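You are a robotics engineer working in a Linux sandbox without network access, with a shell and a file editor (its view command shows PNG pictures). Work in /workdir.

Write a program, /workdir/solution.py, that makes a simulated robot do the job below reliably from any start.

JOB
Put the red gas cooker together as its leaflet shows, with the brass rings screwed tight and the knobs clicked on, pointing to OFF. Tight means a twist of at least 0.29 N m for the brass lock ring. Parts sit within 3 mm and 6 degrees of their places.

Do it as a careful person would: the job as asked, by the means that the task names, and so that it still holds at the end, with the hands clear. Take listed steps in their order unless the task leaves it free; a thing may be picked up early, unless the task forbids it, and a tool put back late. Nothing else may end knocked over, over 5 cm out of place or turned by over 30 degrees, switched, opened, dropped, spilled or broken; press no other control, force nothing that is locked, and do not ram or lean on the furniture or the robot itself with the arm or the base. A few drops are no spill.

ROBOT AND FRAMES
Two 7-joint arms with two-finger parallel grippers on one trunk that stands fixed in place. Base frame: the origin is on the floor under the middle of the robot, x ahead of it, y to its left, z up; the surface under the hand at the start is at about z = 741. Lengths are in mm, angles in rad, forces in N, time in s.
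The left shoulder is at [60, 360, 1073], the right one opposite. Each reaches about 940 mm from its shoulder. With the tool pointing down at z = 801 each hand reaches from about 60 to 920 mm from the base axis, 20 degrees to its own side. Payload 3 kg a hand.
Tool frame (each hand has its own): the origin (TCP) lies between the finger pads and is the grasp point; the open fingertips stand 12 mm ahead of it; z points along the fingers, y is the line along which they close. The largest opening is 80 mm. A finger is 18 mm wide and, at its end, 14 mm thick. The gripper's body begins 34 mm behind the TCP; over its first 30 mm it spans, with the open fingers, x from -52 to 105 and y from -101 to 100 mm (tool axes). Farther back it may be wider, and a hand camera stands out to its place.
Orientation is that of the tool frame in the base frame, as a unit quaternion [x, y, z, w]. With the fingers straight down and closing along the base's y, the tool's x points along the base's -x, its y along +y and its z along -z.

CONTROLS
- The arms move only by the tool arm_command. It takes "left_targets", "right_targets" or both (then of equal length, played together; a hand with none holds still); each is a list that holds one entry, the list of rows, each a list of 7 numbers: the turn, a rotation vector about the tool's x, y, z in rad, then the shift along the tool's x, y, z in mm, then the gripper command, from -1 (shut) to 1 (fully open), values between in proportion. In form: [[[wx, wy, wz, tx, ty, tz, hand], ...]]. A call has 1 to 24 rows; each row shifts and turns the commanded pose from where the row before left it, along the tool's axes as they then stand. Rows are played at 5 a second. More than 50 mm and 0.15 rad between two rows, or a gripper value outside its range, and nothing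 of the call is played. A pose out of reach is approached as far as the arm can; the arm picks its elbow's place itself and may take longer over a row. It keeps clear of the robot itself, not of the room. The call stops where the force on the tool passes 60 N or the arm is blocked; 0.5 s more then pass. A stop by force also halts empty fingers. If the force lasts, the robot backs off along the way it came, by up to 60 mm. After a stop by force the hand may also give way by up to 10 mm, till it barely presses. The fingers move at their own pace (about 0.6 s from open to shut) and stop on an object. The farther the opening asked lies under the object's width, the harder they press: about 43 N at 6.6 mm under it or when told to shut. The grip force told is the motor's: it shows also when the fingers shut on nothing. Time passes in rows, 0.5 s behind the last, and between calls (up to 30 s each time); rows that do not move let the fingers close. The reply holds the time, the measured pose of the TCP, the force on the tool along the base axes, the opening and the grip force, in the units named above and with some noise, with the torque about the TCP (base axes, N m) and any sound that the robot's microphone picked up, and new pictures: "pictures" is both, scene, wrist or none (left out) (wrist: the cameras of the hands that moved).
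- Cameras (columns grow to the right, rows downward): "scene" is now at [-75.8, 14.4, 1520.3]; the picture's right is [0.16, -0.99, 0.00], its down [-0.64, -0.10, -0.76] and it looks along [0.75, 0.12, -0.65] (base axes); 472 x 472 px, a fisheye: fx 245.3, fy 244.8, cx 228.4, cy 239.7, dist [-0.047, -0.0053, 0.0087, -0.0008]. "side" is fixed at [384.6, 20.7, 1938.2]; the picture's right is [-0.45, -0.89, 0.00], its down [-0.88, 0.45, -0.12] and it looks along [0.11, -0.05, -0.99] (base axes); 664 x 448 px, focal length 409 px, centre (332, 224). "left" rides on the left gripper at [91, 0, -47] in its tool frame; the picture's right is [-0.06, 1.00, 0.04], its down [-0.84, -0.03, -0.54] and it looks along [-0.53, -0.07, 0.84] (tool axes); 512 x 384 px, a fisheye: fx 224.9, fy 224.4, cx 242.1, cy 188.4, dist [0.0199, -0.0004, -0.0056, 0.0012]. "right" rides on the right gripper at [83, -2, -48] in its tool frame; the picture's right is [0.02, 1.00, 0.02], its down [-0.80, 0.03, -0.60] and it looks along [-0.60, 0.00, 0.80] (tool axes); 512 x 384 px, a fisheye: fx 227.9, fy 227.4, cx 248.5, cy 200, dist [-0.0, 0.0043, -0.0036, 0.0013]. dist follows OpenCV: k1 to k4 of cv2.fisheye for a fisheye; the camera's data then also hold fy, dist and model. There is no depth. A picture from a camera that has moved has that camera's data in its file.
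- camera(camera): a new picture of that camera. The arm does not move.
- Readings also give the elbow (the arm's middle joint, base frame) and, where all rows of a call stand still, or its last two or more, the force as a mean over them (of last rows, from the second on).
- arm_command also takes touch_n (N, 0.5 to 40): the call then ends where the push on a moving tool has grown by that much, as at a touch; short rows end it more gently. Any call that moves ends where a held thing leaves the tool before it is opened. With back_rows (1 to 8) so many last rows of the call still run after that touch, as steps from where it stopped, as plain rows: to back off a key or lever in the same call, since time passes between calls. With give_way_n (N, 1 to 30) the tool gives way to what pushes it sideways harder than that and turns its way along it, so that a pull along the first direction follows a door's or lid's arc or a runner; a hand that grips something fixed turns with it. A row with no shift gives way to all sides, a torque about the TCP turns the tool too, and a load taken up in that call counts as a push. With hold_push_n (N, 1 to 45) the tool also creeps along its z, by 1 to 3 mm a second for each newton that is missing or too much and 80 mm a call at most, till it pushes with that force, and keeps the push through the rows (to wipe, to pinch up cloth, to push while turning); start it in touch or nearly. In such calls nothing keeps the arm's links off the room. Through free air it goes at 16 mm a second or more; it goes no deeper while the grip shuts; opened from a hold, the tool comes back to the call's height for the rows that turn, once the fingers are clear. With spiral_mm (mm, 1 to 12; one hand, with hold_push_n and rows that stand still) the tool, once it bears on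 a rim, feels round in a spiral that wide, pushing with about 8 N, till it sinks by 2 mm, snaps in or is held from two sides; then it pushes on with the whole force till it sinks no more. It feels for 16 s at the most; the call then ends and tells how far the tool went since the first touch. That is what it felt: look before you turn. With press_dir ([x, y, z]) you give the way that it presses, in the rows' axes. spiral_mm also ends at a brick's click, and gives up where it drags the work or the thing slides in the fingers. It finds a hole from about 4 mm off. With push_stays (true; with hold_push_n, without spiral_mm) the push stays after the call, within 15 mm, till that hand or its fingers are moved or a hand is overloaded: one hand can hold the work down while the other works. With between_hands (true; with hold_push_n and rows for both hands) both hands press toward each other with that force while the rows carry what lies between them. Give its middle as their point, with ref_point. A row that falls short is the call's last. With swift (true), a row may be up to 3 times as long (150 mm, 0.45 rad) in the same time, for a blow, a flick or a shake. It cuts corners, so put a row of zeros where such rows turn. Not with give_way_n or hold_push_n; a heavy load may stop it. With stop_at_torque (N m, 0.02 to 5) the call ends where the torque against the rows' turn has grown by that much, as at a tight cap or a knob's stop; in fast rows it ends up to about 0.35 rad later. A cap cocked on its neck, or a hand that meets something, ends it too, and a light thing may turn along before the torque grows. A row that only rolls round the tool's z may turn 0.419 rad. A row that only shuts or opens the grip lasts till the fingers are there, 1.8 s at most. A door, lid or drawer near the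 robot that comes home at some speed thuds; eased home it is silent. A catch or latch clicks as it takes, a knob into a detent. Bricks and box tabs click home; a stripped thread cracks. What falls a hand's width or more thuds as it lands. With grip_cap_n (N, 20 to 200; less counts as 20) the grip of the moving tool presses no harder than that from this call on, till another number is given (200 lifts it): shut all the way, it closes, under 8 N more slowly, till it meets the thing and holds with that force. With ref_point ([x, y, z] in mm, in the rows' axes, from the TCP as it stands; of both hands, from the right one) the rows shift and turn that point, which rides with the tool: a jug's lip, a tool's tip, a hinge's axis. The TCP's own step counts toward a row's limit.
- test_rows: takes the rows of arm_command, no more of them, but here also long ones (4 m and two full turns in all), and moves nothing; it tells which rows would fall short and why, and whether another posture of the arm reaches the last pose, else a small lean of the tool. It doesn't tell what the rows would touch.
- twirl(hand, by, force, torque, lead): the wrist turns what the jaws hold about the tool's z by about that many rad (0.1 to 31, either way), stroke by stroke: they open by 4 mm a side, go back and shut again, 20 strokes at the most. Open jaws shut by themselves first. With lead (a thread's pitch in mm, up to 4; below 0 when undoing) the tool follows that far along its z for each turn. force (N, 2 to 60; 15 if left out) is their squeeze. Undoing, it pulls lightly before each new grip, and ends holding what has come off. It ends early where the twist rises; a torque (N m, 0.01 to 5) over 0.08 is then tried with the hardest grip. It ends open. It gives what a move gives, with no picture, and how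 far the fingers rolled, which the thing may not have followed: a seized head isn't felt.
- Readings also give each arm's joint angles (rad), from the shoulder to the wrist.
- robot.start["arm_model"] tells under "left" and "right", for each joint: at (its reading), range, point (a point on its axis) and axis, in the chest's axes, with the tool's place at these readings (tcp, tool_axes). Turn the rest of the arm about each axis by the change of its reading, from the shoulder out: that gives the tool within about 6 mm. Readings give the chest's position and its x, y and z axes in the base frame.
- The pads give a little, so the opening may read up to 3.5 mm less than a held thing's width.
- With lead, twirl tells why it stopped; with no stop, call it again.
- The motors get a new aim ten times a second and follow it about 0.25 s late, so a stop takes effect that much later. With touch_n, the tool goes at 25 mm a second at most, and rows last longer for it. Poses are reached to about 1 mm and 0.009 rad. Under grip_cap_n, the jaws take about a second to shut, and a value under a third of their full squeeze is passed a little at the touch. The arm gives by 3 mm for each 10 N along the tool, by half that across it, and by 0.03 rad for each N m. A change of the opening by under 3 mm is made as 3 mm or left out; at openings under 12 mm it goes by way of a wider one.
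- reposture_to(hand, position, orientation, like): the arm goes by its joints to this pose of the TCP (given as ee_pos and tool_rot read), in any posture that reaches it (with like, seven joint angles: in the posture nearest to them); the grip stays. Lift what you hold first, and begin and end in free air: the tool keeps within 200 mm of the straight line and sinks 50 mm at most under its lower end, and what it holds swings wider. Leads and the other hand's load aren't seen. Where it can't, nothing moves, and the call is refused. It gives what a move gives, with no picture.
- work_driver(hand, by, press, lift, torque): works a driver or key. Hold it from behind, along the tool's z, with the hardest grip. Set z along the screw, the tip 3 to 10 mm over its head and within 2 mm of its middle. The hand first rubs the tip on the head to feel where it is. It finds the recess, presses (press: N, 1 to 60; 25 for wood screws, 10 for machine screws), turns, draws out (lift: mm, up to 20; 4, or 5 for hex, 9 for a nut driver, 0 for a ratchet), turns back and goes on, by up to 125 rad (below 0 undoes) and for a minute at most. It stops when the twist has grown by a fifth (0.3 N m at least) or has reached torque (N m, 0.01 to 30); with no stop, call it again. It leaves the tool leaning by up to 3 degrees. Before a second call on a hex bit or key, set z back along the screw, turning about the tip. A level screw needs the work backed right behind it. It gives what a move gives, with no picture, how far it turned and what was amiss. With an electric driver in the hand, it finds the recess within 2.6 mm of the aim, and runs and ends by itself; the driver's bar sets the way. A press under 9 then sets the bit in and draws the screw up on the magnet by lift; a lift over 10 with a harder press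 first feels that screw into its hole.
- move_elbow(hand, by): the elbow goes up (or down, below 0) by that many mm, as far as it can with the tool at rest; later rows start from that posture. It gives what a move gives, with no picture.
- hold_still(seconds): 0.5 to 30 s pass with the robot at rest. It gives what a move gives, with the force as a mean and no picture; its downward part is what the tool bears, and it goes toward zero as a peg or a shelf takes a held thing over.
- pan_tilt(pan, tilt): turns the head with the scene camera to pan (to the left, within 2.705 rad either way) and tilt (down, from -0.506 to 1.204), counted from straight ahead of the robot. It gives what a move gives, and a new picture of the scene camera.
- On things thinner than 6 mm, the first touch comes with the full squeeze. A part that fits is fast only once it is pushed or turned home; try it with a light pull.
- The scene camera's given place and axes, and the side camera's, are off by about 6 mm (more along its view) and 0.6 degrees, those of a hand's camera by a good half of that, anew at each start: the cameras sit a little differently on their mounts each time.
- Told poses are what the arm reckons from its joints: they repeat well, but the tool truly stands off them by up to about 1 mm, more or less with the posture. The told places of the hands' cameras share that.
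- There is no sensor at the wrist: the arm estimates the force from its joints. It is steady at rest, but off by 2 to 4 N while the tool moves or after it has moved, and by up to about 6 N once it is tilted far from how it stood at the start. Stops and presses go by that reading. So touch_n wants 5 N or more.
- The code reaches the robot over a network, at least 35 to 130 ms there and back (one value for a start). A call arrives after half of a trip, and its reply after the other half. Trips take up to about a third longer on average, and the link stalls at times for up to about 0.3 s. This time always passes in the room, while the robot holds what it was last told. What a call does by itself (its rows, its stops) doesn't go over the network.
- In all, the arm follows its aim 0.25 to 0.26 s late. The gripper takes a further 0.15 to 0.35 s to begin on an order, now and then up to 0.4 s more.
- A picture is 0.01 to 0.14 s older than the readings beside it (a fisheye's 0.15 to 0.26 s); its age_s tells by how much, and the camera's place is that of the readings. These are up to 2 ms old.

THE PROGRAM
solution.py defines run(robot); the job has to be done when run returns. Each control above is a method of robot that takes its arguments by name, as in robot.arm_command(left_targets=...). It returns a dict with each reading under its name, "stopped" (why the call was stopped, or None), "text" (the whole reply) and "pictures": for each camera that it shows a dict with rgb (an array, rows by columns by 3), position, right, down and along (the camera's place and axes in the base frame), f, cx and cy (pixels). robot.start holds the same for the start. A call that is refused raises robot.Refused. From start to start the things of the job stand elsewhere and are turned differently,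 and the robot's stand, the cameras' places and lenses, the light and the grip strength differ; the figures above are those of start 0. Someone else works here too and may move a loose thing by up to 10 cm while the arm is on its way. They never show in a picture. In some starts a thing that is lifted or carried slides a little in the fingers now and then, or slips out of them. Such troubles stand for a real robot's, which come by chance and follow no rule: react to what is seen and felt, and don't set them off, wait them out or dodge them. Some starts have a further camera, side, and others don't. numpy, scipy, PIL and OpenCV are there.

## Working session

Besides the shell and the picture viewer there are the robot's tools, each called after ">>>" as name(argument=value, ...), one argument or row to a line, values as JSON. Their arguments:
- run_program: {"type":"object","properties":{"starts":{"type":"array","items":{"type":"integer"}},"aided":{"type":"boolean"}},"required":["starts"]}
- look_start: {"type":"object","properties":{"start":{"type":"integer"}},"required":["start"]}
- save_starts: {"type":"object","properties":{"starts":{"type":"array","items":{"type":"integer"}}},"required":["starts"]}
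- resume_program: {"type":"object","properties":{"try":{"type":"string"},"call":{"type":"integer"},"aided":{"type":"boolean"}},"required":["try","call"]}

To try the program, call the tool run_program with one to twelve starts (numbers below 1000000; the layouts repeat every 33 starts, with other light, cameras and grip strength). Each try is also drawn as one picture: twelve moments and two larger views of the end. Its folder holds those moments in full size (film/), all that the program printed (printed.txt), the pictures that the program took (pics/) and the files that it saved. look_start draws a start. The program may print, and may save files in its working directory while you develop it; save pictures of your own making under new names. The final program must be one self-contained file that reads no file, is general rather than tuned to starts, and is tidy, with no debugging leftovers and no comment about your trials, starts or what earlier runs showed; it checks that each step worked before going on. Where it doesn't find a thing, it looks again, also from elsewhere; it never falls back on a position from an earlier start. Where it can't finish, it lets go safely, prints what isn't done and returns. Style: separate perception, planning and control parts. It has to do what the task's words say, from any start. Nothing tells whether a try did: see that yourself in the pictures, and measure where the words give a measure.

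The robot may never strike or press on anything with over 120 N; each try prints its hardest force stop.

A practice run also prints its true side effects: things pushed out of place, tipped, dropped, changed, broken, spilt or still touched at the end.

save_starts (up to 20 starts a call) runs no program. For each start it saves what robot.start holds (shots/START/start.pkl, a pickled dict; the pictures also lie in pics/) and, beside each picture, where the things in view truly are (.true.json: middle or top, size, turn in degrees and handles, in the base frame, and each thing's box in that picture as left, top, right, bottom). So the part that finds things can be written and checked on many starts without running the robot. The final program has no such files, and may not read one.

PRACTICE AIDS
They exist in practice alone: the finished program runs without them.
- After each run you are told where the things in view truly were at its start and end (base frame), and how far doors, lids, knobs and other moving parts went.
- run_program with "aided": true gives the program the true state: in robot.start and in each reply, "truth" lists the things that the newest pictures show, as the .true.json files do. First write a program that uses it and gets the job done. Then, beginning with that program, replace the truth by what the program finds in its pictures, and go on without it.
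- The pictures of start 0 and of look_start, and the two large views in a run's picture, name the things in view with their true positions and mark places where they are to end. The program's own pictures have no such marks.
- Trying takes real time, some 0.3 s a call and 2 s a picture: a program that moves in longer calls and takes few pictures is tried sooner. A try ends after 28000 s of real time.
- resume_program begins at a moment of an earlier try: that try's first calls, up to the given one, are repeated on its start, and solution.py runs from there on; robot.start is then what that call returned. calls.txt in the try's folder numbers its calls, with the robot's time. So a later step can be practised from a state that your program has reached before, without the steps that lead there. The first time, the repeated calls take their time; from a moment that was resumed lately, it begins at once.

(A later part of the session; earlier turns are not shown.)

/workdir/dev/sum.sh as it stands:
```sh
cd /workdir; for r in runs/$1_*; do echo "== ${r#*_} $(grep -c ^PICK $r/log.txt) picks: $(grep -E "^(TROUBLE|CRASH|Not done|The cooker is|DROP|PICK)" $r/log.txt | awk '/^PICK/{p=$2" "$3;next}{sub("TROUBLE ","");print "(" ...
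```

>>> run_program(
  starts=[40,52,54,75,76,77,78,79,80,81,82,83],
  aided=true,
)

```text
start 40: the program ran to its end; ended at 1013 s after 566 calls; force stops 0; side effects: none; picture: runs/027_start40/film.png
truly, at the start (base frame, mm): gas cooker middle [825.0, -209.0, 784.0], turned -96.0 degrees; drip bowl middle [670.0, 224.0, 748.0], turned -99.0 degrees; large flame spreader middle [693.0, 37.0, 753.0], turned -46.0 degrees; large burner cover middle [580.0, -94.0, 747.0], turned -167.0 degrees; round pot stand middle [878.0, 90.0, 772.0], turned 71.0 degrees; drip bowl middle [500.0, -491.0, 748.0], turned -132.0 degrees; small flame spreader middle [636.0, -314.0, 753.0], turned 33.0 degrees; small burner cover middle [549.0, 21.0, 747.0], turned -101.0 degrees; round pot stand middle [946.0, -527.0, 772.0], turned -122.0 degrees; brass lock ring middle [646.0, -197.0, 748.0], turned 160.0 degrees; cooker knob middle [469.0, -281.0, 754.0], turned 1.0 degrees; brass lock ring middle [488.0, -88.0, 748.0], turned -174.0 degrees; cooker knob middle [516.0, -206.0, 754.0], turned 109.0 degrees; wooden crank grip middle [642.0, 378.0, 762.0], turned 57.0 degrees
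truly, at the end (base frame, mm): gas cooker middle [825.0, -210.0, 784.0], turned -96.0 degrees; drip bowl middle [837.0, -291.0, 804.0], turned -135.0 degrees; large flame spreader middle [856.0, -114.0, 829.0], turned -42.0 degrees; large burner cover middle [857.0, -114.0, 840.0], turned -33.0 degrees; round pot stand middle [836.0, -291.0, 828.0], turned 83.0 degrees; drip bowl middle [855.0, -114.0, 804.0], turned 42.0 degrees; small flame spreader middle [837.0, -292.0, 829.0], turned 65.0 degrees; small burner cover middle [838.0, -292.0, 840.0], turned 63.0 degrees; round pot stand middle [855.0, -114.0, 828.0], turned -96.0 degrees; brass lock ring middle [836.0, -291.0, 807.0], turned 118.0 degrees; cooker knob middle [749.0, -232.0, 813.0], turned -96.0 degrees; brass lock ring middle [855.0, -114.0, 807.0], turned 119.0 degrees; cooker knob middle [757.0, -153.0, 813.0], turned -96.0 degrees; wooden crank grip middle [642.0, 378.0, 762.0], turned 57.0 degrees; nylon spacer middle [699.0, 403.0, 751.0], turned -74.0 degrees
TROUBLE the lock ring is not where it was
TROUBLE the lock ring is not where it was
TROUBLE a part slipped out of the right hand
The cooker is put together.

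start 52: the program ran to its end; ended at 1027 s after 545 calls; force stops 0; side effects: none; picture: runs/027_start52/film.png
truly, at the start (base frame, mm): gas cooker middle [808.0, 120.0, 776.0], turned -85.0 degrees; drip bowl middle [728.0, 502.0, 741.0], turned 66.0 degrees; large flame spreader middle [460.0, -10.0, 745.0], turned 156.0 degrees; large burner cover middle [597.0, 153.0, 740.0], turned -28.0 degrees; round pot stand middle [933.0, 426.0, 765.0], turned 29.0 degrees; drip bowl middle [706.0, -168.0, 741.0], turned 98.0 degrees; small flame spreader middle [661.0, 140.0, 745.0], turned -95.0 degrees; small burner cover middle [495.0, 283.0, 740.0], turned -66.0 degrees; round pot stand middle [860.0, -210.0, 765.0], turned -95.0 degrees; brass lock ring middle [591.0, 321.0, 741.0], turned -63.0 degrees; cooker knob middle [564.0, 28.0, 747.0], turned 13.0 degrees; brass lock ring middle [537.0, -118.0, 741.0], turned -151.0 degrees; cooker knob middle [479.0, 86.0, 747.0], turned 137.0 degrees; wooden crank grip middle [506.0, 583.0, 755.0], turned 87.0 degrees; brass dome middle [581.0, 559.0, 743.0], turned 125.0 degrees
truly, at the end (base frame, mm): gas cooker middle [816.0, 117.0, 776.0], turned -86.0 degrees; drip bowl middle [830.0, 214.0, 795.0], turned 26.0 degrees; large flame spreader middle [830.0, 213.0, 819.0], turned 164.0 degrees; large burner cover middle [830.0, 213.0, 830.0], turned -164.0 degrees; round pot stand middle [829.0, 213.0, 818.0], turned 3.0 degrees; drip bowl middle [840.0, 42.0, 795.0], turned 80.0 degrees; small flame spreader middle [840.0, 42.0, 819.0], turned -122.0 degrees; small burner cover middle [840.0, 42.0, 830.0], turned 108.0 degrees; round pot stand middle [840.0, 43.0, 818.0],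 turned -86.0 degrees; brass lock ring middle [840.0, 42.0, 798.0], turned -62.0 degrees; cooker knob middle [747.0, 84.0, 804.0], turned -86.0 degrees; brass lock ring middle [829.0, 214.0, 798.0], turned 97.0 degrees; cooker knob middle [743.0, 160.0, 804.0], turned -86.0 degrees; wooden crank grip middle [506.0, 583.0, 755.0], turned 87.0 degrees; brass dome middle [581.0, 559.0, 743.0], turned 125.0 degrees; nylon spacer middle [559.0, 684.0, 744.0], turned -108.0 degrees
TROUBLE a part slipped out of the left hand
The cooker is put together.

start 54: the program ran to its end; ended at 1011 s after 561 calls; force stops 0; side effects: none; picture: runs/027_start54/film.png
truly, at the start (base frame, mm): gas cooker middle [792.0, -33.0, 789.0], turned -91.0 degrees; drip bowl middle [585.0, 351.0, 750.0], turned -74.0 degrees; large flame spreader middle [619.0, -162.0, 755.0], turned 142.0 degrees; large burner cover middle [741.0, 285.0, 749.0], turned 95.0 degrees; round pot stand middle [897.0, 304.0, 776.0], turned -79.0 degrees; drip bowl middle [676.0, -321.0, 750.0], turned 67.0 degrees; small flame spreader middle [570.0, 1.0, 755.0], turned -18.0 degrees; small burner cover middle [399.0, 98.0, 749.0], turned -15.0 degrees; round pot stand middle [844.0, -338.0, 776.0], turned -84.0 degrees; brass lock ring middle [646.0, 19.0, 750.0], turned -113.0 degrees; cooker knob middle [641.0, -85.0, 757.0], turned 162.0 degrees; brass lock ring middle [525.0, -64.0, 750.0], turned -45.0 degrees; cooker knob middle [597.0, 104.0, 757.0], turned 108.0 degrees; wooden crank grip middle [545.0, 502.0, 761.0], turned 108.0 degrees; brass dome middle [696.0, 436.0, 751.0], turned 45.0 degrees; thumb nut middle [733.0, 478.0, 750.0], turned 102.0 degrees
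truly, at the end (base frame, mm): gas cooker middle [797.0, -34.0, 789.0], turned -90.0 degrees; drip bowl middle [818.0, -121.0, 810.0], turned 155.0 degrees; large flame spreader middle [818.0, 73.0, 837.0], turned 123.0 degrees; large burner cover middle [819.0, 74.0, 850.0], turned 84.0 degrees; round pot stand middle [818.0, 72.0, 836.0], turned -89.0 degrees; drip bowl middle [818.0, 72.0, 810.0], turned 107.0 degrees; small flame spreader middle [818.0, -119.0, 837.0], turned 23.0 degrees; small burner cover middle [818.0, -119.0, 850.0], turned -24.0 degrees; round pot stand middle [818.0, -121.0, 836.0], turned -90.0 degrees; brass lock ring middle [818.0, 72.0, 813.0], turned -29.0 degrees; cooker knob middle [718.0, -66.0, 820.0], turned -90.0 degrees; brass lock ring middle [818.0, -120.0, 813.0], turned 179.0 degrees; cooker knob middle [718.0, 19.0, 820.0], turned -90.0 degrees; wooden crank grip middle [545.0, 502.0, 761.0], turned 108.0 degrees; nylon spacer middle [659.0, 589.0, 752.0], turned -142.0 degrees; brass dome middle [696.0, 436.0, 751.0], turned 45.0 degrees
TROUBLE the lock ring is not where it was
TROUBLE the lock ring is not where it was
TROUBLE a part slipped out of the right hand
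TROUBLE a part slipped out of the left hand
TROUBLE a part slipped out of the right hand
The cooker is put together.

start 75: the program ran to its end; ended at 818 s after 421 calls; force stops 0; side effects: none; picture: runs/027_start75/film.png
truly, at the start (base frame, mm): gas cooker middle [771.0, 153.0, 783.0], turned -83.0 degrees; drip bowl middle [439.0, 459.0, 748.0], turned 49.0 degrees; large flame spreader middle [618.0, 76.0, 752.0], turned -97.0 degrees; large burner cover middle [406.0, 263.0, 747.0], turned -44.0 degrees; round pot stand middle [729.0, 471.0, 772.0], turned 4.0 degrees; drip bowl middle [553.0, -166.0, 748.0], turned -41.0 degrees; small flame spreader middle [549.0, -16.0, 752.0], turned -118.0 degrees; small burner cover middle [413.0, 182.0, 747.0], turned -159.0 degrees; round pot stand middle [759.0, -173.0, 772.0], turned -95.0 degrees; brass lock ring middle [600.0, 190.0, 748.0], turned -74.0 degrees; cooker knob middle [556.0, 350.0, 754.0], turned 81.0 degrees; brass lock ring middle [649.0, 9.0, 748.0], turned -122.0 degrees; cooker knob middle [446.0, -43.0, 754.0], turned 31.0 degrees
truly, at the end (base frame, mm): gas cooker middle [773.0, 152.0, 783.0], turned -83.0 degrees; drip bowl middle [780.0, 250.0, 802.0], turned -74.0 degrees; large flame spreader middle [780.0, 250.0, 826.0], turned -99.0 degrees; large burner cover middle [780.0, 250.0, 837.0], turned -167.0 degrees; round pot stand middle [780.0, 250.0, 825.0], turned 7.0 degrees; drip bowl middle [802.0, 78.0, 802.0], turned 119.0 degrees; small flame spreader middle [802.0, 78.0, 826.0], turned -120.0 degrees; small burner cover middle [802.0, 78.0, 837.0], turned 79.0 degrees; round pot stand middle [802.0, 79.0, 825.0], turned -83.0 degrees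; brass lock ring middle [780.0, 250.0, 805.0], turned 19.0 degrees; cooker knob middle [696.0, 191.0, 811.0], turned -83.0 degrees; brass lock ring middle [801.0, 79.0, 805.0], turned 7.0 degrees; cooker knob middle [706.0, 115.0, 811.0], turned -83.0 degrees; wooden crank grip middle [438.0, 600.0, 761.0], turned 149.0 degrees; brass dome middle [518.0, 634.0, 750.0], turned 74.0 degrees; thumb nut middle [611.0, 574.0, 749.0], turned 83.0 degrees
TROUBLE the drip bowl is not where it was
The cooker is put together.

start 76: the program ran to its end; ended at 892 s after 481 calls; force stops 0; side effects: none; picture: runs/027_start76/film.png
truly, at the start (base frame, mm): gas cooker middle [799.0, 39.0, 778.0], turned -89.0 degrees; drip bowl middle [490.0, 338.0, 743.0], turned -44.0 degrees; large flame spreader middle [567.0, 45.0, 748.0], turned 71.0 degrees; large burner cover middle [575.0, -77.0, 742.0], turned 70.0 degrees; round pot stand middle [874.0, 381.0, 767.0], turned -81.0 degrees; drip bowl middle [695.0, -205.0, 743.0], turned 105.0 degrees; small flame spreader middle [705.0, 286.0, 748.0], turned -113.0 degrees; small burner cover middle [453.0, -84.0, 742.0], turned -34.0 degrees; round pot stand middle [924.0, -249.0, 767.0], turned -103.0 degrees; brass lock ring middle [503.0, 215.0, 743.0], turned -126.0 degrees; cooker knob middle [445.0, 101.0, 749.0], turned 49.0 degrees; brass lock ring middle [628.0, 182.0, 743.0], turned -145.0 degrees; cooker knob middle [543.0, -278.0, 749.0], turned -106.0 degrees; brass dome middle [568.0, 528.0, 745.0], turned 63.0 degrees; wooden crank grip middle [484.0, 564.0, 755.0], turned 40.0 degrees; thumb nut middle [631.0, 532.0, 743.0], turned 97.0 degrees
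truly, at the end (base frame, mm): gas cooker middle [799.0, 39.0, 778.0], turned -89.0 degrees; drip bowl middle [816.0, 136.0, 797.0], turned 167.0 degrees; large flame spreader middle [817.0, 136.0, 822.0], turned -57.0 degrees; large burner cover middle [817.0, 136.0, 833.0], turned 90.0 degrees; round pot stand middle [816.0, 135.0, 821.0], turned -89.0 degrees; drip bowl middle [821.0, -38.0, 797.0], turned 116.0 degrees; small flame spreader middle [821.0, -38.0, 822.0], turned -132.0 degrees; small burner cover middle [822.0, -38.0, 833.0], turned 117.0 degrees; round pot stand middle [820.0, -39.0, 821.0], turned -88.0 degrees; brass lock ring middle [817.0, 136.0, 800.0], turned 45.0 degrees; cooker knob middle [727.0, 86.0, 807.0], turned -88.0 degrees; brass lock ring middle [820.0, -39.0, 800.0], turned 162.0 degrees; cooker knob middle [728.0, 8.0, 807.0], turned -89.0 degrees; wooden crank grip middle [484.0, 564.0, 755.0], turned 40.0 degrees; brass dome middle [568.0, 528.0, 745.0], turned 63.0 degrees; thumb nut middle [631.0, 532.0, 743.0], turned 97.0 degrees
The cooker is put together.

start 77: the program ran to its end; ended at 903 s after 462 calls; force stops 0; side effects: none; picture: runs/027_start77/film.png
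truly, at the start (base frame, mm): gas cooker middle [742.0, 62.0, 774.0], turned -85.0 degrees; drip bowl middle [431.0, 366.0, 739.0], turned -141.0 degrees; large flame spreader middle [593.0, -91.0, 744.0], turned 88.0 degrees; large burner cover middle [577.0, -16.0, 739.0], turned -91.0 degrees; round pot stand middle [704.0, 389.0, 763.0], turned -93.0 degrees; drip bowl middle [537.0, -225.0, 739.0], turned 153.0 degrees; small flame spreader middle [446.0, -38.0, 744.0], turned -108.0 degrees; small burner cover middle [469.0, 167.0, 739.0], turned -6.0 degrees; round pot stand middle [762.0, -231.0, 763.0], turned -118.0 degrees; brass lock ring middle [414.0, 51.0, 739.0], turned 2.0 degrees; cooker knob middle [569.0, 281.0, 746.0], turned -43.0 degrees; brass lock ring middle [568.0, 139.0, 739.0], turned 85.0 degrees; cooker knob middle [501.0, -120.0, 746.0], turned -11.0 degrees; thumb nut middle [608.0, 482.0, 740.0], turned 83.0 degrees
truly, at the end (base frame, mm): gas cooker middle [742.0, 61.0, 774.0], turned -85.0 degrees; drip bowl middle [767.0, -13.0, 793.0], turned 44.0 degrees; large flame spreader middle [753.0, 157.0, 817.0], turned 113.0 degrees; large burner cover middle [753.0, 156.0, 828.0], turned -97.0 degrees; round pot stand middle [753.0, 157.0, 816.0], turned -86.0 degrees; drip bowl middle [753.0, 158.0, 793.0], turned -38.0 degrees; small flame spreader middle [768.0, -14.0, 817.0], turned 37.0 degrees; small burner cover middle [768.0, -14.0, 828.0], turned -151.0 degrees; round pot stand middle [767.0, -13.0, 816.0], turned -85.0 degrees; brass lock ring middle [753.0, 157.0, 795.0], turned -57.0 degrees; cooker knob middle [668.0, 102.0, 802.0], turned -85.0 degrees; brass lock ring middle [767.0, -13.0, 795.0], turned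 16.0 degrees; cooker knob middle [674.0, 27.0, 802.0], turned -85.0 degrees; wooden crank grip middle [509.0, 613.0, 751.0], turned 105.0 degrees; brass dome middle [584.0, 555.0, 741.0], turned 86.0 degrees; thumb nut middle [608.0, 482.0, 740.0], turned 83.0 degrees
TROUBLE the lock ring is not where it was
TROUBLE the lock ring is not where it was
The cooker is put together.

start 78: the program ran to its end; ended at 871 s after 459 calls; force stops 0; side effects: none; picture: runs/027_start78/film.png
truly, at the start (base frame, mm): gas cooker middle [782.0, -53.0, 792.0], turned -96.0 degrees; drip bowl middle [599.0, 224.0, 756.0], turned 94.0 degrees; large flame spreader middle [502.0, -197.0, 760.0], turned -125.0 degrees; large burner cover middle [405.0, -194.0, 755.0], turned 73.0 degrees; round pot stand middle [881.0, 284.0, 780.0], turned -1.0 degrees; drip bowl middle [623.0, -345.0, 756.0], turned 99.0 degrees; small flame spreader middle [557.0, -78.0, 760.0], turned 55.0 degrees; small burner cover middle [624.0, -51.0, 755.0], turned -52.0 degrees; round pot stand middle [768.0, -378.0, 780.0], turned -91.0 degrees; brass lock ring middle [604.0, 128.0, 756.0], turned 49.0 degrees; cooker knob middle [454.0, 50.0, 762.0], turned -93.0 degrees; brass lock ring middle [573.0, -170.0, 756.0], turned 91.0 degrees; cooker knob middle [664.0, 342.0, 762.0], turned -24.0 degrees; wooden crank grip middle [568.0, 437.0, 769.0], turned 69.0 degrees; brass dome middle [706.0, 384.0, 757.0], turned 91.0 degrees
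truly, at the end (base frame, mm): gas cooker middle [782.0, -53.0, 792.0], turned -96.0 degrees; drip bowl middle [811.0, 44.0, 811.0], turned -84.0 degrees; large flame spreader middle [812.0, 43.0, 837.0], turned -90.0 degrees; large burner cover middle [812.0, 43.0, 848.0], turned 117.0 degrees; round pot stand middle [811.0, 43.0, 836.0], turned -6.0 degrees; drip bowl middle [793.0, -135.0, 811.0], turned 112.0 degrees; small flame spreader middle [794.0, -135.0, 837.0], turned -161.0 degrees; small burner cover middle [794.0, -135.0, 848.0], turned -38.0 degrees; round pot stand middle [794.0, -135.0, 836.0], turned -5.0 degrees; brass lock ring middle [811.0, 43.0, 814.0], turned -90.0 degrees; cooker knob middle [705.0, -76.0, 821.0], turned -96.0 degrees; brass lock ring middle [793.0, -135.0, 814.0], turned -73.0 degrees; cooker knob middle [713.0, 3.0, 821.0], turned -96.0 degrees; wooden crank grip middle [568.0, 437.0, 769.0], turned 69.0 degrees; nylon spacer middle [671.0, 468.0, 758.0], turned -58.0 degrees; brass dome middle [706.0, 384.0, 757.0], turned 91.0 degrees
TROUBLE the drip bowl is not where it was
The cooker is put together.

start 79: the program ran to its end; ended at 915 s after 482 calls; force stops 0; side effects: none; picture: runs/027_start79/film.png
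truly, at the start (base frame, mm): gas cooker middle [759.0, -54.0, 787.0], turned -97.0 degrees; drip bowl middle [723.0, 261.0, 752.0], turned 88.0 degrees; large flame spreader middle [580.0, -395.0, 756.0], turned 138.0 degrees; large burner cover middle [583.0, -153.0, 751.0], turned 25.0 degrees; round pot stand middle [867.0, 269.0, 776.0], turned -96.0 degrees; drip bowl middle [461.0, -261.0, 752.0], turned -169.0 degrees; small flame spreader middle [552.0, -301.0, 756.0], turned -157.0 degrees; small burner cover middle [514.0, -127.0, 751.0], turned -79.0 degrees; round pot stand middle [830.0, -358.0, 776.0], turned 10.0 degrees; brass lock ring middle [484.0, 63.0, 752.0], turned 44.0 degrees; cooker knob middle [449.0, 217.0, 758.0], turned 60.0 degrees; brass lock ring middle [521.0, 175.0, 752.0], turned 96.0 degrees; cooker knob middle [587.0, 190.0, 758.0], turned -132.0 degrees
truly, at the end (base frame, mm): gas cooker middle [760.0, -53.0, 787.0], turned -97.0 degrees; drip bowl middle [770.0, -131.0, 806.0], turned 130.0 degrees; large flame spreader middle [791.0, 40.0, 830.0], turned -38.0 degrees; large burner cover middle [791.0, 40.0, 841.0], turned 48.0 degrees; round pot stand middle [790.0, 40.0, 829.0], turned -97.0 degrees; drip bowl middle [791.0, 40.0, 806.0], turned 4.0 degrees; small flame spreader middle [770.0, -130.0, 830.0], turned -14.0 degrees; small burner cover middle [770.0, -130.0, 841.0], turned 44.0 degrees; round pot stand middle [770.0, -131.0, 829.0], turned 83.0 degrees; brass lock ring middle [770.0, -131.0, 809.0], turned -168.0 degrees; cooker knob middle [686.0, -73.0, 815.0], turned -97.0 degrees; brass lock ring middle [790.0, 40.0, 809.0], turned 120.0 degrees; cooker knob middle [695.0, 4.0, 815.0], turned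 -97.0 degrees; wooden crank grip middle [623.0, 517.0, 764.0], turned 92.0 degrees; nylon spacer middle [630.0, 575.0, 754.0], turned -63.0 degrees; brass dome middle [678.0, 511.0, 754.0], turned 57.0 degrees
The cooker is put together.

start 80: the program ran to its end; ended at 838 s after 438 calls; force stops 0; side effects: none; picture: runs/027_start80/film.png
truly, at the start (base frame, mm): gas cooker middle [748.0, -16.0, 789.0], turned -88.0 degrees; drip bowl middle [560.0, 329.0, 752.0], turned 99.0 degrees; large flame spreader middle [503.0, 87.0, 757.0], turned 162.0 degrees; large burner cover middle [551.0, -215.0, 751.0], turned 13.0 degrees; round pot stand middle [795.0, 307.0, 778.0], turned -103.0 degrees; drip bowl middle [549.0, -347.0, 752.0], turned -95.0 degrees; small flame spreader middle [446.0, -30.0, 757.0], turned 118.0 degrees; small burner cover middle [583.0, 33.0, 751.0], turned 95.0 degrees; round pot stand middle [754.0, -318.0, 778.0], turned -106.0 degrees; brass lock ring middle [532.0, -91.0, 752.0], turned -120.0 degrees; cooker knob middle [543.0, 199.0, 759.0], turned 84.0 degrees; brass lock ring middle [468.0, -176.0, 752.0], turned -50.0 degrees; cooker knob middle [620.0, 235.0, 759.0], turned -53.0 degrees; brass dome middle [625.0, 444.0, 754.0], turned 83.0 degrees; wooden crank grip middle [514.0, 515.0, 766.0], turned 97.0 degrees; thumb nut middle [699.0, 468.0, 753.0], turned 95.0 degrees
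truly, at the end (base frame, mm): gas cooker middle [749.0, -16.0, 789.0], turned -88.0 degrees; drip bowl middle [772.0, -98.0, 810.0], turned 60.0 degrees; large flame spreader middle [767.0, 90.0, 837.0], turned 34.0 degrees; large burner cover middle [768.0, 90.0, 849.0], turned -166.0 degrees; round pot stand middle [767.0, 90.0, 836.0], turned -88.0 degrees; drip bowl middle [768.0, 89.0, 810.0], turned 47.0 degrees; small flame spreader middle [772.0, -99.0, 837.0], turned -120.0 degrees; small burner cover middle [773.0, -99.0, 849.0], turned 96.0 degrees; round pot stand middle [772.0, -98.0, 836.0], turned -89.0 degrees; brass lock ring middle [767.0, 89.0, 813.0], turned 79.0 degrees; cooker knob middle [670.0, 34.0, 820.0], turned -88.0 degrees; brass lock ring middle [772.0, -98.0, 813.0], turned -79.0 degrees; cooker knob middle [672.0, -49.0, 820.0], turned -89.0 degrees; wooden crank grip middle [514.0, 515.0, 766.0], turned 97.0 degrees; brass dome middle [625.0, 444.0, 754.0], turned 83.0 degrees; nylon spacer middle [614.0, 573.0, 755.0], turned -121.0 degrees
The cooker is put together.

start 81: the program ran to its end; ended at 975 s after 530 calls; force stops 1, the hardest at 60 N; side effects: none; picture: runs/027_start81/film.png
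truly, at the start (base frame, mm): gas cooker middle [765.0, 67.0, 791.0], turned -86.0 degrees; drip bowl middle [406.0, 309.0, 752.0], turned -102.0 degrees; large flame spreader middle [605.0, 171.0, 757.0], turned -35.0 degrees; large burner cover middle [507.0, 62.0, 751.0], turned 101.0 degrees; round pot stand middle [830.0, 382.0, 779.0], turned -77.0 degrees; drip bowl middle [611.0, -253.0, 752.0], turned 102.0 degrees; small flame spreader middle [579.0, 252.0, 757.0], turned 57.0 degrees; small burner cover middle [569.0, -89.0, 751.0], turned -91.0 degrees; round pot stand middle [829.0, -267.0, 779.0], turned 171.0 degrees; brass lock ring middle [609.0, 23.0, 752.0], turned -8.0 degrees; cooker knob middle [645.0, 388.0, 759.0], turned -137.0 degrees; brass lock ring middle [445.0, -92.0, 752.0], turned -164.0 degrees; cooker knob middle [482.0, -163.0, 759.0], turned -172.0 degrees; wooden crank grip middle [494.0, 533.0, 766.0], turned 116.0 degrees; thumb nut middle [657.0, 554.0, 753.0], turned 91.0 degrees; brass dome middle [556.0, 562.0, 754.0], turned 54.0 degrees
truly, at the end (base frame, mm): gas cooker middle [763.0, 68.0, 791.0], turned -84.0 degrees; drip bowl middle [793.0, -14.0, 812.0], turned 125.0 degrees; large flame spreader middle [773.0, 177.0, 840.0], turned -49.0 degrees; large burner cover middle [773.0, 177.0, 852.0], turned -43.0 degrees; round pot stand middle [773.0, 177.0, 839.0], turned -84.0 degrees; drip bowl middle [773.0, 177.0, 812.0], turned -99.0 degrees; small flame spreader middle [794.0, -15.0, 840.0], turned 53.0 degrees; small burner cover middle [795.0, -15.0, 852.0], turned -105.0 degrees; round pot stand middle [792.0, -15.0, 839.0], turned -174.0 degrees; brass lock ring middle [793.0, -15.0, 816.0], turned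 -155.0 degrees; cooker knob middle [678.0, 113.0, 823.0], turned -84.0 degrees; brass lock ring middle [773.0, 177.0, 816.0], turned 52.0 degrees; cooker knob middle [687.0, 28.0, 823.0], turned -84.0 degrees; wooden crank grip middle [494.0, 533.0, 766.0], turned 116.0 degrees; brass dome middle [556.0, 562.0, 754.0], turned 54.0 degrees; nylon spacer middle [553.0, 632.0, 755.0], turned -54.0 degrees
TROUBLE the knob is not where it was
TROUBLE the cooker is not where it was
The cooker is put together.

start 82: the program ran to its end; ended at 844 s after 420 calls; force stops 0; side effects: none; picture: runs/027_start82/film.png
truly, at the start (base frame, mm): gas cooker middle [752.0, -55.0, 789.0], turned -90.0 degrees; drip bowl middle [622.0, 299.0, 751.0], turned -75.0 degrees; large flame spreader middle [422.0, -120.0, 756.0], turned -2.0 degrees; large burner cover middle [587.0, -13.0, 750.0], turned 86.0 degrees; round pot stand middle [840.0, 278.0, 777.0], turned -168.0 degrees; drip bowl middle [562.0, -382.0, 751.0], turned 97.0 degrees; small flame spreader middle [499.0, -11.0, 756.0], turned -98.0 degrees; small burner cover middle [561.0, -98.0, 750.0], turned 101.0 degrees; round pot stand middle [781.0, -380.0, 777.0], turned -86.0 degrees; brass lock ring middle [431.0, -264.0, 751.0], turned -5.0 degrees; cooker knob middle [416.0, 32.0, 758.0], turned 49.0 degrees; brass lock ring middle [561.0, -275.0, 751.0], turned 5.0 degrees; cooker knob middle [593.0, 98.0, 758.0], turned 170.0 degrees; brass dome middle [614.0, 400.0, 752.0], turned 62.0 degrees; wooden crank grip middle [531.0, 418.0, 763.0], turned 86.0 degrees; thumb nut middle [688.0, 403.0, 751.0], turned 52.0 degrees
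truly, at the end (base frame, mm): gas cooker middle [752.0, -51.0, 789.0], turned -89.0 degrees; drip bowl middle [775.0, -134.0, 810.0], turned 146.0 degrees; large flame spreader middle [771.0, 55.0, 837.0], turned 129.0 degrees; large burner cover middle [772.0, 55.0, 849.0], turned 97.0 degrees; round pot stand middle [771.0, 55.0, 836.0], turned -179.0 degrees; drip bowl middle [772.0, 56.0, 810.0], turned -103.0 degrees; small flame spreader middle [775.0, -135.0, 837.0], turned 53.0 degrees; small burner cover middle [775.0, -134.0, 849.0], turned 103.0 degrees; round pot stand middle [775.0, -134.0, 836.0], turned 1.0 degrees; brass lock ring middle [772.0, 55.0, 813.0], turned -77.0 degrees; cooker knob middle [675.0, -83.0, 820.0], turned -89.0 degrees; brass lock ring middle [775.0, -134.0, 813.0], turned -71.0 degrees; cooker knob middle [674.0, 1.0, 820.0], turned -89.0 degrees; wooden crank grip middle [531.0, 418.0, 763.0], turned 86.0 degrees; brass dome middle [614.0, 400.0, 752.0], turned 62.0 degrees; nylon spacer middle [631.0, 548.0, 753.0], turned -65.0 degrees
The cooker is put together.

start 83: the program ran to its end; ended at 774 s after 411 calls; force stops 0; side effects: none; picture: runs/027_start83/film.png
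truly, at the start (base frame, mm): gas cooker middle [758.0, -154.0, 789.0], turned -96.0 degrees; drip bowl middle [707.0, 197.0, 752.0], turned 109.0 degrees; large flame spreader middle [380.0, -90.0, 757.0], turned 106.0 degrees; large burner cover middle [546.0, 80.0, 751.0], turned -3.0 degrees; round pot stand middle [885.0, 185.0, 777.0], turned -107.0 degrees; drip bowl middle [528.0, -442.0, 752.0], turned -82.0 degrees; small flame spreader middle [533.0, -94.0, 757.0], turned 165.0 degrees; small burner cover middle [624.0, -83.0, 751.0], turned 83.0 degrees; round pot stand middle [723.0, -474.0, 777.0], turned 122.0 degrees; brass lock ring middle [563.0, -34.0, 752.0], turned -41.0 degrees; cooker knob middle [480.0, 14.0, 759.0], turned -31.0 degrees; brass lock ring middle [487.0, -201.0, 752.0], turned -151.0 degrees; cooker knob middle [556.0, -286.0, 759.0], turned 58.0 degrees; brass dome middle [615.0, 342.0, 754.0], turned 136.0 degrees
truly, at the end (base frame, mm): gas cooker middle [757.0, -154.0, 789.0], turned -96.0 degrees; drip bowl middle [771.0, -238.0, 810.0], turned 104.0 degrees; large flame spreader middle [788.0, -53.0, 836.0], turned -138.0 degrees; large burner cover middle [788.0, -53.0, 848.0], turned -19.0 degrees; round pot stand middle [788.0, -54.0, 835.0], turned -96.0 degrees; drip bowl middle [787.0, -55.0, 810.0], turned 62.0 degrees; small flame spreader middle [770.0, -238.0, 836.0], turned -60.0 degrees; small burner cover middle [770.0, -237.0, 848.0], turned 88.0 degrees; round pot stand middle [769.0, -237.0, 835.0], turned 174.0 degrees; brass lock ring middle [788.0, -54.0, 813.0], turned 104.0 degrees; cooker knob middle [679.0, -177.0, 820.0], turned -96.0 degrees; brass lock ring middle [770.0, -238.0, 813.0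], turned 110.0 degrees; cooker knob middle [687.0, -96.0, 820.0], turned -96.0 degrees; wooden crank grip middle [600.0, 447.0, 765.0], turned 43.0 degrees; brass dome middle [615.0, 342.0, 754.0], turned 136.0 degrees; spice catcher middle [605.0, 658.0, 764.0], turned -40.0 degrees
TROUBLE the lock ring is not where it was
The cooker is put together.
```

```bash
cd /workdir && bash dev/sum.sh 027 12; ls runs/027_start81 | grep -v pkl; grep -n -i "stopp\|force" runs/027_start81/calls.txt | head -30
```

```text
== start40 17 picks: 2 (lock ring) the lock ring is not where it was;(small flame) a part slipped out of the right hand;(pot stand) The cooker is put together.;
== start52 14 picks: (lock ring) a part slipped out of the left hand;(pot stand) The cooker is put together.;
== start54 17 picks: 2 (lock ring) the lock ring is not where it was;(small flame) a part slipped out of the right hand;(knob left) a part slipped out of the left hand;(pot stand) a part slipped out of the right hand;(pot stand) The cooker is put together.;
== start75 13 picks: (drip bowl) the drip bowl is not where it was;(pot stand) The cooker is put together.;
== start76 12 picks: (pot stand) The cooker is put together.;
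== start77 14 picks: 2 (lock ring) the lock ring is not where it was;(pot stand) The cooker is put together.;
== start78 13 picks: (drip bowl) the drip bowl is not where it was;(pot stand) The cooker is put together.;
== start79 12 picks: (pot stand) The cooker is put together.;
== start80 12 picks: (pot stand) The cooker is put together.;
== start81 14 picks: (knob left) the knob is not where it was;(pot stand) the cooker is not where it was;(pot stand) The cooker is put together.;
== start82 12 picks: (pot stand) The cooker is put together.;
== start83 13 picks: (lock ring) the lock ring is not where it was;(pot stand) The cooker is put together.;
calls.txt
film
film.png
log.txt
pics
printed.txt
solution.py
```

```bash
cd /workdir && grep -n -B25 -A12 "TROUBLE the cooker" runs/027_start81/log.txt | cut -c1-260; grep -n "passe" runs/027_start81/log.txt | cut -c1-330
```

```text
526-  COOKER True [0.52] [-0.5 -0.0 -0.0 0.0 0.0 -0.1]
527-   851.0 r to [757.3 -56.6 885.6 -38.5 14.9 0.0] e [0.1 -0.2 -0.4 -0.1 -0.2 0.2] F [1.0 -1.4 -2.0] Tz 0.11 w 50.1/0   
528-   852.8 r to [757.3 -56.6 872.2 -38.5 14.9 0.0] e [0.6 0.1 3.4 -0.3 0.1 0.1] F [3.5 -0.7 4.2] Tz -0.23 w 50.1/0 {'touch_n': 8}  
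529-   854.8 r to [757.3 -56.6 872.2 -38.5 14.9 0.0] e [0.6 -0.0 3.3 -0.3 0.1 0.1] F [1.0 -0.6 1.1] Tz 0.14 w 58.0/58 {'grip_cap_n': 200}  
530-   856.4 r to [757.3 -56.6 897.2 -38.5 14.9 0.0] e [-0.1 0.4 0.3 0.2 0.1 0.1] F [0.4 -1.3 -1.5] Tz -0.15 w 58.0/58   
531-   858.1 r to [757.2 -56.2 927.5 -38.3 14.9 0.1] e [-0.4 0.1 -0.6 -0.1 0.0 0.0] F [1.6 -1.3 -0.3] Tz -0.14 w 80.0/80   
532-   shot 65
533-   862.4 r to [756.3 -32.0 925.3 -154.8 0.0 0.0] e [0.1 -0.3 0.5 -0.0 0.1 0.1] F [1.1 -0.7 -0.5] Tz -0.03 w 80.0/80  q[0.5 0.9 -0.1 1.1 0.1 1.2 -0.0] 
534-   shot 66
535-  COOKER True [0.65] [1.1 -0.3 0.0 -0.0 0.0 -0.2]
536-  SEAT pot stand right [0.65, 0.65] [-0.5 1.1 -0.6 -0.1 0.0 0.0] TRUE d[-1.4 0.2 -0.4] yaw -84.0 tilt 0
537-   868.0 r to [430.0 -480.0 1060.0 -180.0 0.0 0.0] e [0.9 -0.9 0.2 0.1 0.0 0.1] F [0.8 -1.2 -0.7] Tz 0.03 w 80.0/80  q[0.1 -0.5 -0.4 2.6 -0.2 1.1 -0.1] 
538-PICK pot stand left [782.8 409.9 813.3 58.2 12.0 -0.0] [729.6 211.1 873.9 51.2 12.0 -0.0] 0.03 t 868.0
539-   873.2 l to [782.8 409.9 868.3 58.2 12.0 -0.0] e [0.1 0.1 0.6 0.2 0.1 -0.2] F [0.0 -0.8 2.7] Tz 0.1 w 64.0/64  q[-0.6 0.9 0.7 1.5 -0.9 0.9 -1.7] 
540-   shot 67
541-  PART pot stand True [0.72] [-1.2 2.0 0.0 -0.0 -0.0 0.1] -31.7 TRUE d[0.2 -1.2 0.2] yaw 13.0 tilt 0
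542-   875.4 l to [782.9 412.2 832.7 58.3 12.0 -0.0] e [0.6 0.4 0.9 -0.4 -0.0 -0.2] F [-0.2 0.0 2.4] Tz -0.02 w 64.0/64   
543-   877.5 l to [782.9 412.2 813.3 58.3 12.0 -0.0] e [-0.2 0.2 -0.2 0.0 0.4 0.2] F [1.0 -0.1 3.9] Tz 0.11 w 64.0/64 {'touch_n': 8}  
544-   879.0 l to [782.9 412.2 813.3 58.3 12.0 -0.0] e [-0.3 -0.1 0.3 0.2 0.1 0.3] F [1.9 -0.2 6.2] Tz -0.01 w 50.2/0 {'grip_cap_n': 26}  
545-   879.8 l to [782.9 412.2 813.3 58.3 12.0 -0.0] e [-0.3 -0.2 0.3 0.2 0.1 0.3] F [2.6 -0.7 6.1] Tz 0.11 w 50.1/0 {'grip_cap_n': 200}  
546-   881.3 l to [782.9 412.2 843.3 58.3 12.0 -0.0] e [-0.4 -0.6 -0.5 0.1 0.0 0.4] F [0.4 1.4 -0.5] Tz 0.03 w 50.1/0   
547-   885.2 l to [729.6 211.1 898.3 51.2 12.0 -0.0] e [0.0 -0.1 0.1 -0.0 0.1 -0.3] F [0.7 0.0 0.6] Tz 0.02 w 50.1/0  q[-0.4 0.8 0.8 1.7 -0.9 1.0 -1.5] 
548-   shot 68
549-  HELD [0.66, 0.66] [-1.1 -1.5 0.9 -2.1 -0.0 -0.2] tilt 2.1 TRUE d[-0.0 0.3 -2.1] yaw 6.0 tilt 1
550-  COOKER False [0.25, 0.22] [-0.0 -0.0 0.0 0.0 0.0 -0.0]
551:TROUBLE the cooker is not where it was
552-Trouble: the cooker is not where it was.
553-   886.3 l to [729.6 211.0 898.4 51.2 12.1 -0.3] e [0.0 0.1 0.1 0.0 0.0 0.0] F [0.6 0.0 0.7] Tz 0.03 w 50.1/0  q[-0.4 0.8 0.8 1.7 -0.9 1.0 -1.5] 
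554-   888.1 l to [729.6 211.0 928.4 51.2 12.1 -0.3] e [0.6 0.7 0.7 0.1 -0.0 -0.0] F [1.7 0.7 1.1] Tz -0.01 w 50.1/0   
555-   891.7 l to [782.9 412.2 858.3 58.3 12.0 -0.0] e [-0.5 -0.2 -0.3 0.1 0.0 0.4] F [0.0 -0.3 0.8] Tz 0.16 w 50.1/0  q[-0.6 0.9 0.7 1.5 -0.9 0.9 -1.7] 
556-   894.9 l to [782.4 412.0 745.1 58.3 12.0 0.4] e [0.1 -0.4 71.4 0.0 -0.1 -0.4] F [0.6 0.4 3.8] Tz 0.12 w 50.1/0 {'touch_n': 8}  stopped in row 13 (left hand): the force on the tool changed by as much as was asked; the commanded pose now lies on the row's 
557-  FORGET pot stand [829.5 382.7 781.7]
558-   896.1 l to [782.5 411.6 816.5 58.4 12.0 0.0] e [-0.6 1.0 -0.1 0.0 0.0 0.0] F [0.5 -0.2 2.5] Tz 0.16 w 62.1/62 {'grip_cap_n': 200}  
559-   898.1 l to [782.5 411.6 866.5 58.4 12.0 0.0] e [-0.8 0.8 -0.5 0.0 0.0 0.0] F [0.7 0.7 1.8] Tz 0.08 w 62.1/62   
560-   903.2 l to [500.0 445.0 1000.0 180.0 0.0 0.0] e [0.6 1.1 0.5 -0.1 0.1 0.0] F [1.2 -0.3 0.9] Tz -0.02 w 80.0/80  q[-0.9 -0.3 0.7 2.5 0.2 0.9 -0.4] 
561-   shot 69
562-   906.3 l to [500.0 145.0 1000.0 180.0 0.0 0.0] e [-0.4 -0.3 -0.3 -0.2 0.1 0.0] F [1.3 -0.3 1.3] Tz 0.04 w 80.0/80  q[-0.7 -0.2 1.2 2.4 0.2 0.9 0.3] 
563-   shot 70
59:   125.0 r to [717.3 171.1 850.6 -87.4 -0.2 39.1] e [-0.8 0.1 -25.9 -0.6 -0.2 0.2] F [-0.6 -3.1 1.1] Tz 0.2 w 2.9/0 {'hold_push_n': 8, 'spiral_mm': 3.5, 'press_dir': [0.003609062223350279, 0.6303728764785467, 0.7762841047387429]}  stopped in row 2 (right hand): the force on the tool passed its limit at 60 N (the readings are 
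```

```bash
cd /workdir && sed -n 38,72p runs/027_start81/log.txt | cut -c1-420; sed -n 1,200p runs/027_start81/calls.txt | sed -n 52,62p | cut -c1-300; grep -h "hold_push_n" runs/02[5-7]_*/log.txt | cut -c1-140 | head -40
```

```text
PICK drip bowl right [666.1 -220.2 762.7 -240.0 -0.0 40.0] [715.6 171.3 823.4 -86.4 -0.0 40.0] 1.32 t 81.6
   85.8 r to [662.1 -222.6 818.4 -240.0 -0.0 14.0] e [0.3 0.7 -1.2 0.0 0.1 -0.2] F [0.4 -1.5 -0.1] Tz -0.03 w 49.9/50  q[-0.0 0.7 0.3 1.7 -0.3 1.0 1.5] 
   shot 15
  PART drip bowl True [0.62] [0.3 -0.8 0.9 -0.0 0.0 0.0] 0.0 TRUE d[0.2 0.2 -0.3] yaw 192.0 tilt 0
   87.9 r to [666.0 -221.3 781.3 -240.0 -0.0 14.0] e [-0.9 -0.2 0.2 0.1 -0.4 -0.0] F [-0.9 -1.1 -0.7] Tz -0.07 w 16.9/17   
   89.7 r to [662.4 -223.4 764.3 -240.0 -0.0 14.0] e [0.1 -0.5 0.3 0.1 0.2 0.0] F [-0.1 -1.3 -0.5] Tz 0.11 w 16.9/17 {'touch_n': 8}  
   91.0 r to [662.4 -223.4 764.3 -240.0 -0.0 14.0] e [0.0 0.1 1.0 -0.2 0.0 0.4] F [-0.7 -0.6 1.7] Tz -0.17 w 6.8/0 {'grip_cap_n': 26}  
   93.4 r to [664.5 -222.2 766.0 -240.0 -0.0 26.0] e [0.0 -0.3 0.2 -0.1 0.3 0.6] F [-0.5 -0.6 0.4] Tz -0.2 w 4.5/0   
   95.3 r to [666.1 -221.3 784.2 -240.0 -0.0 36.0] e [0.3 -0.3 -0.3 -0.2 0.2 0.4] F [0.0 -1.7 -1.2] Tz -0.28 w 3.3/0   
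   96.6 r to [666.1 -221.3 784.2 -240.0 -0.0 36.0] e [0.4 -0.4 -0.7 -0.1 0.2 0.2] F [-0.1 -1.2 -1.0] Tz -0.3 w 3.0/0 {'grip_cap_n': 200}  
   98.0 r to [666.1 -221.3 814.2 -240.0 -0.0 36.0] e [0.2 -0.4 -0.2 -0.1 0.2 0.2] F [0.5 -0.8 -3.0] Tz -0.35 w 3.0/0   
   103.3 r to [715.6 171.3 873.5 -86.4 0.0 40.0] e [-0.8 0.3 -0.0 -0.1 -0.0 -0.2] F [0.3 -1.4 -1.5] Tz 0.2 w 3.0/0  q[0.4 1.1 0.4 1.1 -1.3 0.7 -0.1] 
   shot 16
  HELD [0.64, 0.65] [-0.8 1.2 -0.0 0.3 -1.1 0.7] tilt 1.0 TRUE d[0.0 1.3 -0.9] yaw -12.0 tilt 0
  COOKER True [0.96] [0.2 0.5 0.3 0.0 -0.0 -0.2]
   104.8 r to [717.2 171.7 875.1 -87.3 0.3 38.9] e [0.1 -0.5 0.5 0.0 -0.1 0.0] F [1.0 -0.8 -1.3] Tz 0.12 w 3.0/0   
   shot 17
  HELD [0.64, 0.65] [-0.9 1.2 -0.2 -0.1 -1.2 0.8] tilt 0.3 TRUE d[0.8 1.7 -1.9] yaw -12.0 tilt 1
  COOKER True [0.96] [0.2 -0.2 0.4 0.0 -0.0 0.0]
   106.8 r to [717.5 171.6 862.7 -87.3 -0.1 38.8] e [-0.0 0.6 0.0 0.2 0.4 0.0] F [0.8 -0.8 -0.6] Tz 0.13 w 3.0/0   
   109.0 r to [717.5 171.6 823.5 -87.3 -0.1 38.8] e [-0.2 -0.5 27.1 -0.1 -0.1 0.3] F [0.0 -2.3 -1.6] Tz 0.2 w 3.0/0 {'touch_n': 8}  stopped in row 8 (right hand): the force on the tool changed by as much as was asked; the commanded pose now lies on the row's line, as far along as the tool go
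   125.0 r to [717.3 171.1 850.6 -87.4 -0.2 39.1] e [-0.8 0.1 -25.9 -0.6 -0.2 0.2] F [-0.6 -3.1 1.1] Tz 0.2 w 2.9/0 {'hold_push_n': 8, 'spiral_mm': 3.5, 'press_dir': [0.003609062223350279, 0.6303728764785467, 0.7762841047387429]}  stopped in row 2 (right hand): the force on the tool passed its limit at 60 N (the readings are from after the stop); the commanded pose is now the measured one
   125.8 r to [716.5 171.2 823.5 -88.0 -0.4 39.3] e [0.0 0.0 1.3 0.0 -0.1 0.1] F [1.1 -2.1 1.6] Tz 0.21 w 2.9/0 {'touch_n': 8}  
   126.5 r to [716.5 171.2 829.3 -88.0 -0.5 39.4] e [-0.1 0.0 -0.6 -0.1 -0.0 -0.0] F [-0.3 -2.5 -0.6] Tz 0.08 w 2.9/0  q[0.5 1.1 0.4 1.1 -1.3 0.7 -0.1] 
   127.5 r to [716.5 171.2 829.3 -88.0 -0.5 39.4] e [0.2 -0.1 -0.1 -0.1 -0.5 -0.2] F [0.5 -1.1 0.1] Tz 0.02 w 12.9/12 {'grip_cap_n': 200}  
   129.1 r to [700.7 170.3 848.7 -88.0 -0.5 39.4] e [0.6 -0.6 -0.5 -0.1 -0.4 -0.2] F [0.2 -1.7 0.4] Tz 0.09 w 12.9/12   
   130.8 r to [701.3 169.7 878.2 -88.1 -0.9 39.2] e [0.0 0.6 -0.2 0.2 0.1 0.0] F [0.1 -0.8 0.3] Tz 0.13 w 79.6/80   
   shot 18
   135.9 r to [725.0 134.5 910.7 21.6 30.0 0.0] e [0.0 0.6 0.3 0.1 0.2 -0.4] F [0.9 -1.8 -0.3] Tz 0.02 w 79.6/80  q[0.2 1.0 0.8 1.3 -1.2 0.7 -2.3] 
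   shot 19
  COOKER True [0.79] [-1.1 1.1 -0.1 -0.0 0.0 0.5]
  SEAT drip bowl left [0.84] [0.8 -0.2 0.6 -0.1 0.0 0.0] TRUE d[1.7 0.1 -0.7] yaw -12.0 tilt 0
   143.1 r to [430.0 -480.0 1060.0 -180.0 0.0 0.0] e [1.7 -2.3 -1.7 0.1 0.3 -0.3] F [0.6 -0.5 -1.2] Tz -0.18 w 79.6/80  q[-0.7 -0.5 0.4 2.6 0.2 1.1 -0.5] 
PICK drip bowl left [454.7 267.9 763.5 230.0 -0.0 -40.0] [727.7 -20.0 824.0 94.0 -0.0 -40.0] 0.59 t 143.1
   146.9 l to [451.1 270.9 819.2 230.0 -0.0 -14.0] e [0.6 -0.6 -0.4 0.1 -0.1 0.2] F [0.3 -0.3 2.9] Tz 0.01 w 49.9/50  q[-0.3 0.2 0.5 2.6 -0.4 0.6 1.4] 
52 106.8 s arm_command
53 109.0 s arm_command
54 125.0 s arm_command
55 125.8 s arm_command
56 126.5 s arm_command
57 127.5 s arm_command
58 129.1 s arm_command
59 130.8 s arm_command
60 130.9 s camera
61 135.9 s arm_command
62 135.9 s camera
   719.6 r to [750.3 -81.5 839.7 4.6 -1.5 -0.2] e [-0.6 -0.4 -6.8 0.1 0.7 -0.3] F [-0.5 -0.4 -0.5] Tz -0.14 w 10.6/0 {'hold_push_n': 8, 'spi
   182.4 r to [755.3 -80.6 834.4 -6.3 22.1 0.1] e [-0.4 -0.4 -18.6 0.1 0.3 -0.0] F [-1.3 -3.5 1.4] Tz -0.18 w 43.7/0 {'hold_push_n': 8, 'spi
   809.8 r to [744.4 -129.1 830.0 2.4 -0.7 0.2] e [-0.8 0.3 -7.6 -0.0 0.3 -0.1] F [0.0 0.8 1.9] Tz 0.04 w 11.4/0 {'hold_push_n': 8, 'spiral_
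   810.8 l to [748.1 72.4 863.9 47.4 12.6 0.1] e [1.4 0.7 -5.7 -1.8 0.1 0.3] F [-1.7 0.8 1.2] Tz 0.1 w 6.3/0 {'hold_push_n': 8, 'spiral_mm':
   674.9 r to [691.3 -180.8 831.7 -6.2 -1.0 0.3] e [-3.4 4.4 -7.2 0.0 0.6 0.0] F [2.5 2.3 3.9] Tz 0.0 w 11.7/0 {'hold_push_n': 8, 'spiral_mm
   727.3 r to [761.7 -229.2 843.8 -1.6 13.9 -0.2] e [2.3 0.7 0.1 0.1 0.1 0.3] F [-2.2 1.3 8.5] Tz -0.11 w 39.6/0 {'hold_push_n': 8, 'spiral_
   914.5 r to [763.1 -228.9 844.4 -31.8 13.2 -0.3] e [1.6 1.4 -0.4 0.7 -0.2 0.2] F [-1.4 3.8 8.0] Tz -0.07 w 39.6/0 {'hold_push_n': 8, 'spir
   1009.2 r to [762.6 -229.8 844.9 -101.4 13.1 0.0] e [2.6 0.8 -0.1 0.3 -0.2 -0.0] F [-0.1 2.0 6.0] Tz 0.1 w 39.4/0 {'hold_push_n': 8, 'spir
   1105.8 r to [762.2 -228.7 844.2 -221.7 10.7 0.0] e [-0.5 2.6 0.0 -0.2 -0.1 -0.0] F [-1.1 -1.8 6.8] Tz 0.06 w 39.4/0 {'hold_push_n': 8, 's
   1202.9 r to [762.4 -228.2 844.9 -61.9 13.0 0.0] e [-0.1 2.3 -0.1 0.5 0.1 0.2] F [-1.9 -0.9 9.9] Tz 0.05 w 39.4/0 {'hold_push_n': 8, 'spir
   1345.8 r to [763.7 -229.5 845.0 -141.8 14.1 0.1] e [1.1 1.1 -0.1 0.3 -0.1 -0.3] F [-2.3 1.9 6.1] Tz 0.09 w 39.4/0 {'hold_push_n': 8, 'spi
   2311.6 l to [839.0 121.6 870.1 135.1 -22.8 -0.1] e [0.8 -0.2 -5.3 -2.1 0.6 0.1] F [-2.0 4.0 -2.7] Tz 0.12 w 46.7/0 {'hold_push_n': 8, 'sp
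   2409.1 r to [739.6 -129.7 879.3 -50.4 11.2 1.3] e [1.2 -0.7 -6.7 -2.0 1.4 -0.1] F [0.7 -0.1 -2.4] Tz -0.01 w 49.2/0 {'hold_push_n': 8, 's
   681.6 l to [695.8 192.7 833.1 6.9 -1.3 -0.2] e [-1.0 -1.0 -6.6 0.1 0.8 0.1] F [-0.1 -0.8 2.7] Tz -0.02 w 10.4/0 {'hold_push_n': 8, 'spira
   166.7 l to [754.0 51.2 848.5 84.2 0.9 -38.1] e [-0.8 0.3 -24.5 0.7 -0.1 0.5] F [1.6 -1.9 0.6] Tz 0.2 w 2.5/0 {'hold_push_n': 8, 'spiral_m
   734.4 l to [670.1 34.9 844.7 1.4 -0.8 0.0] e [-0.6 -0.2 -7.6 0.1 0.1 -0.1] F [-0.1 0.5 2.9] Tz 0.19 w 11.5/0 {'hold_push_n': 8, 'spiral_m
   125.0 r to [717.3 171.1 850.6 -87.4 -0.2 39.1] e [-0.8 0.1 -25.9 -0.6 -0.2 0.2] F [-0.6 -3.1 1.1] Tz 0.2 w 2.9/0 {'hold_push_n': 8, 'spir
   766.7 r to [685.5 26.7 847.2 6.4 -1.2 -0.1] e [-0.8 -0.1 -7.7 -0.5 0.7 -0.0] F [1.1 0.2 0.4] Tz 0.11 w 11.8/0 {'hold_push_n': 8, 'spiral_
   132.6 r to [709.2 49.1 848.6 -88.5 -1.6 40.0] e [0.0 3.1 -26.4 0.4 0.1 -0.5] F [-3.9 -7.1 6.3] Tz -0.16 w 2.1/0 {'hold_push_n': 8, 'spira
```

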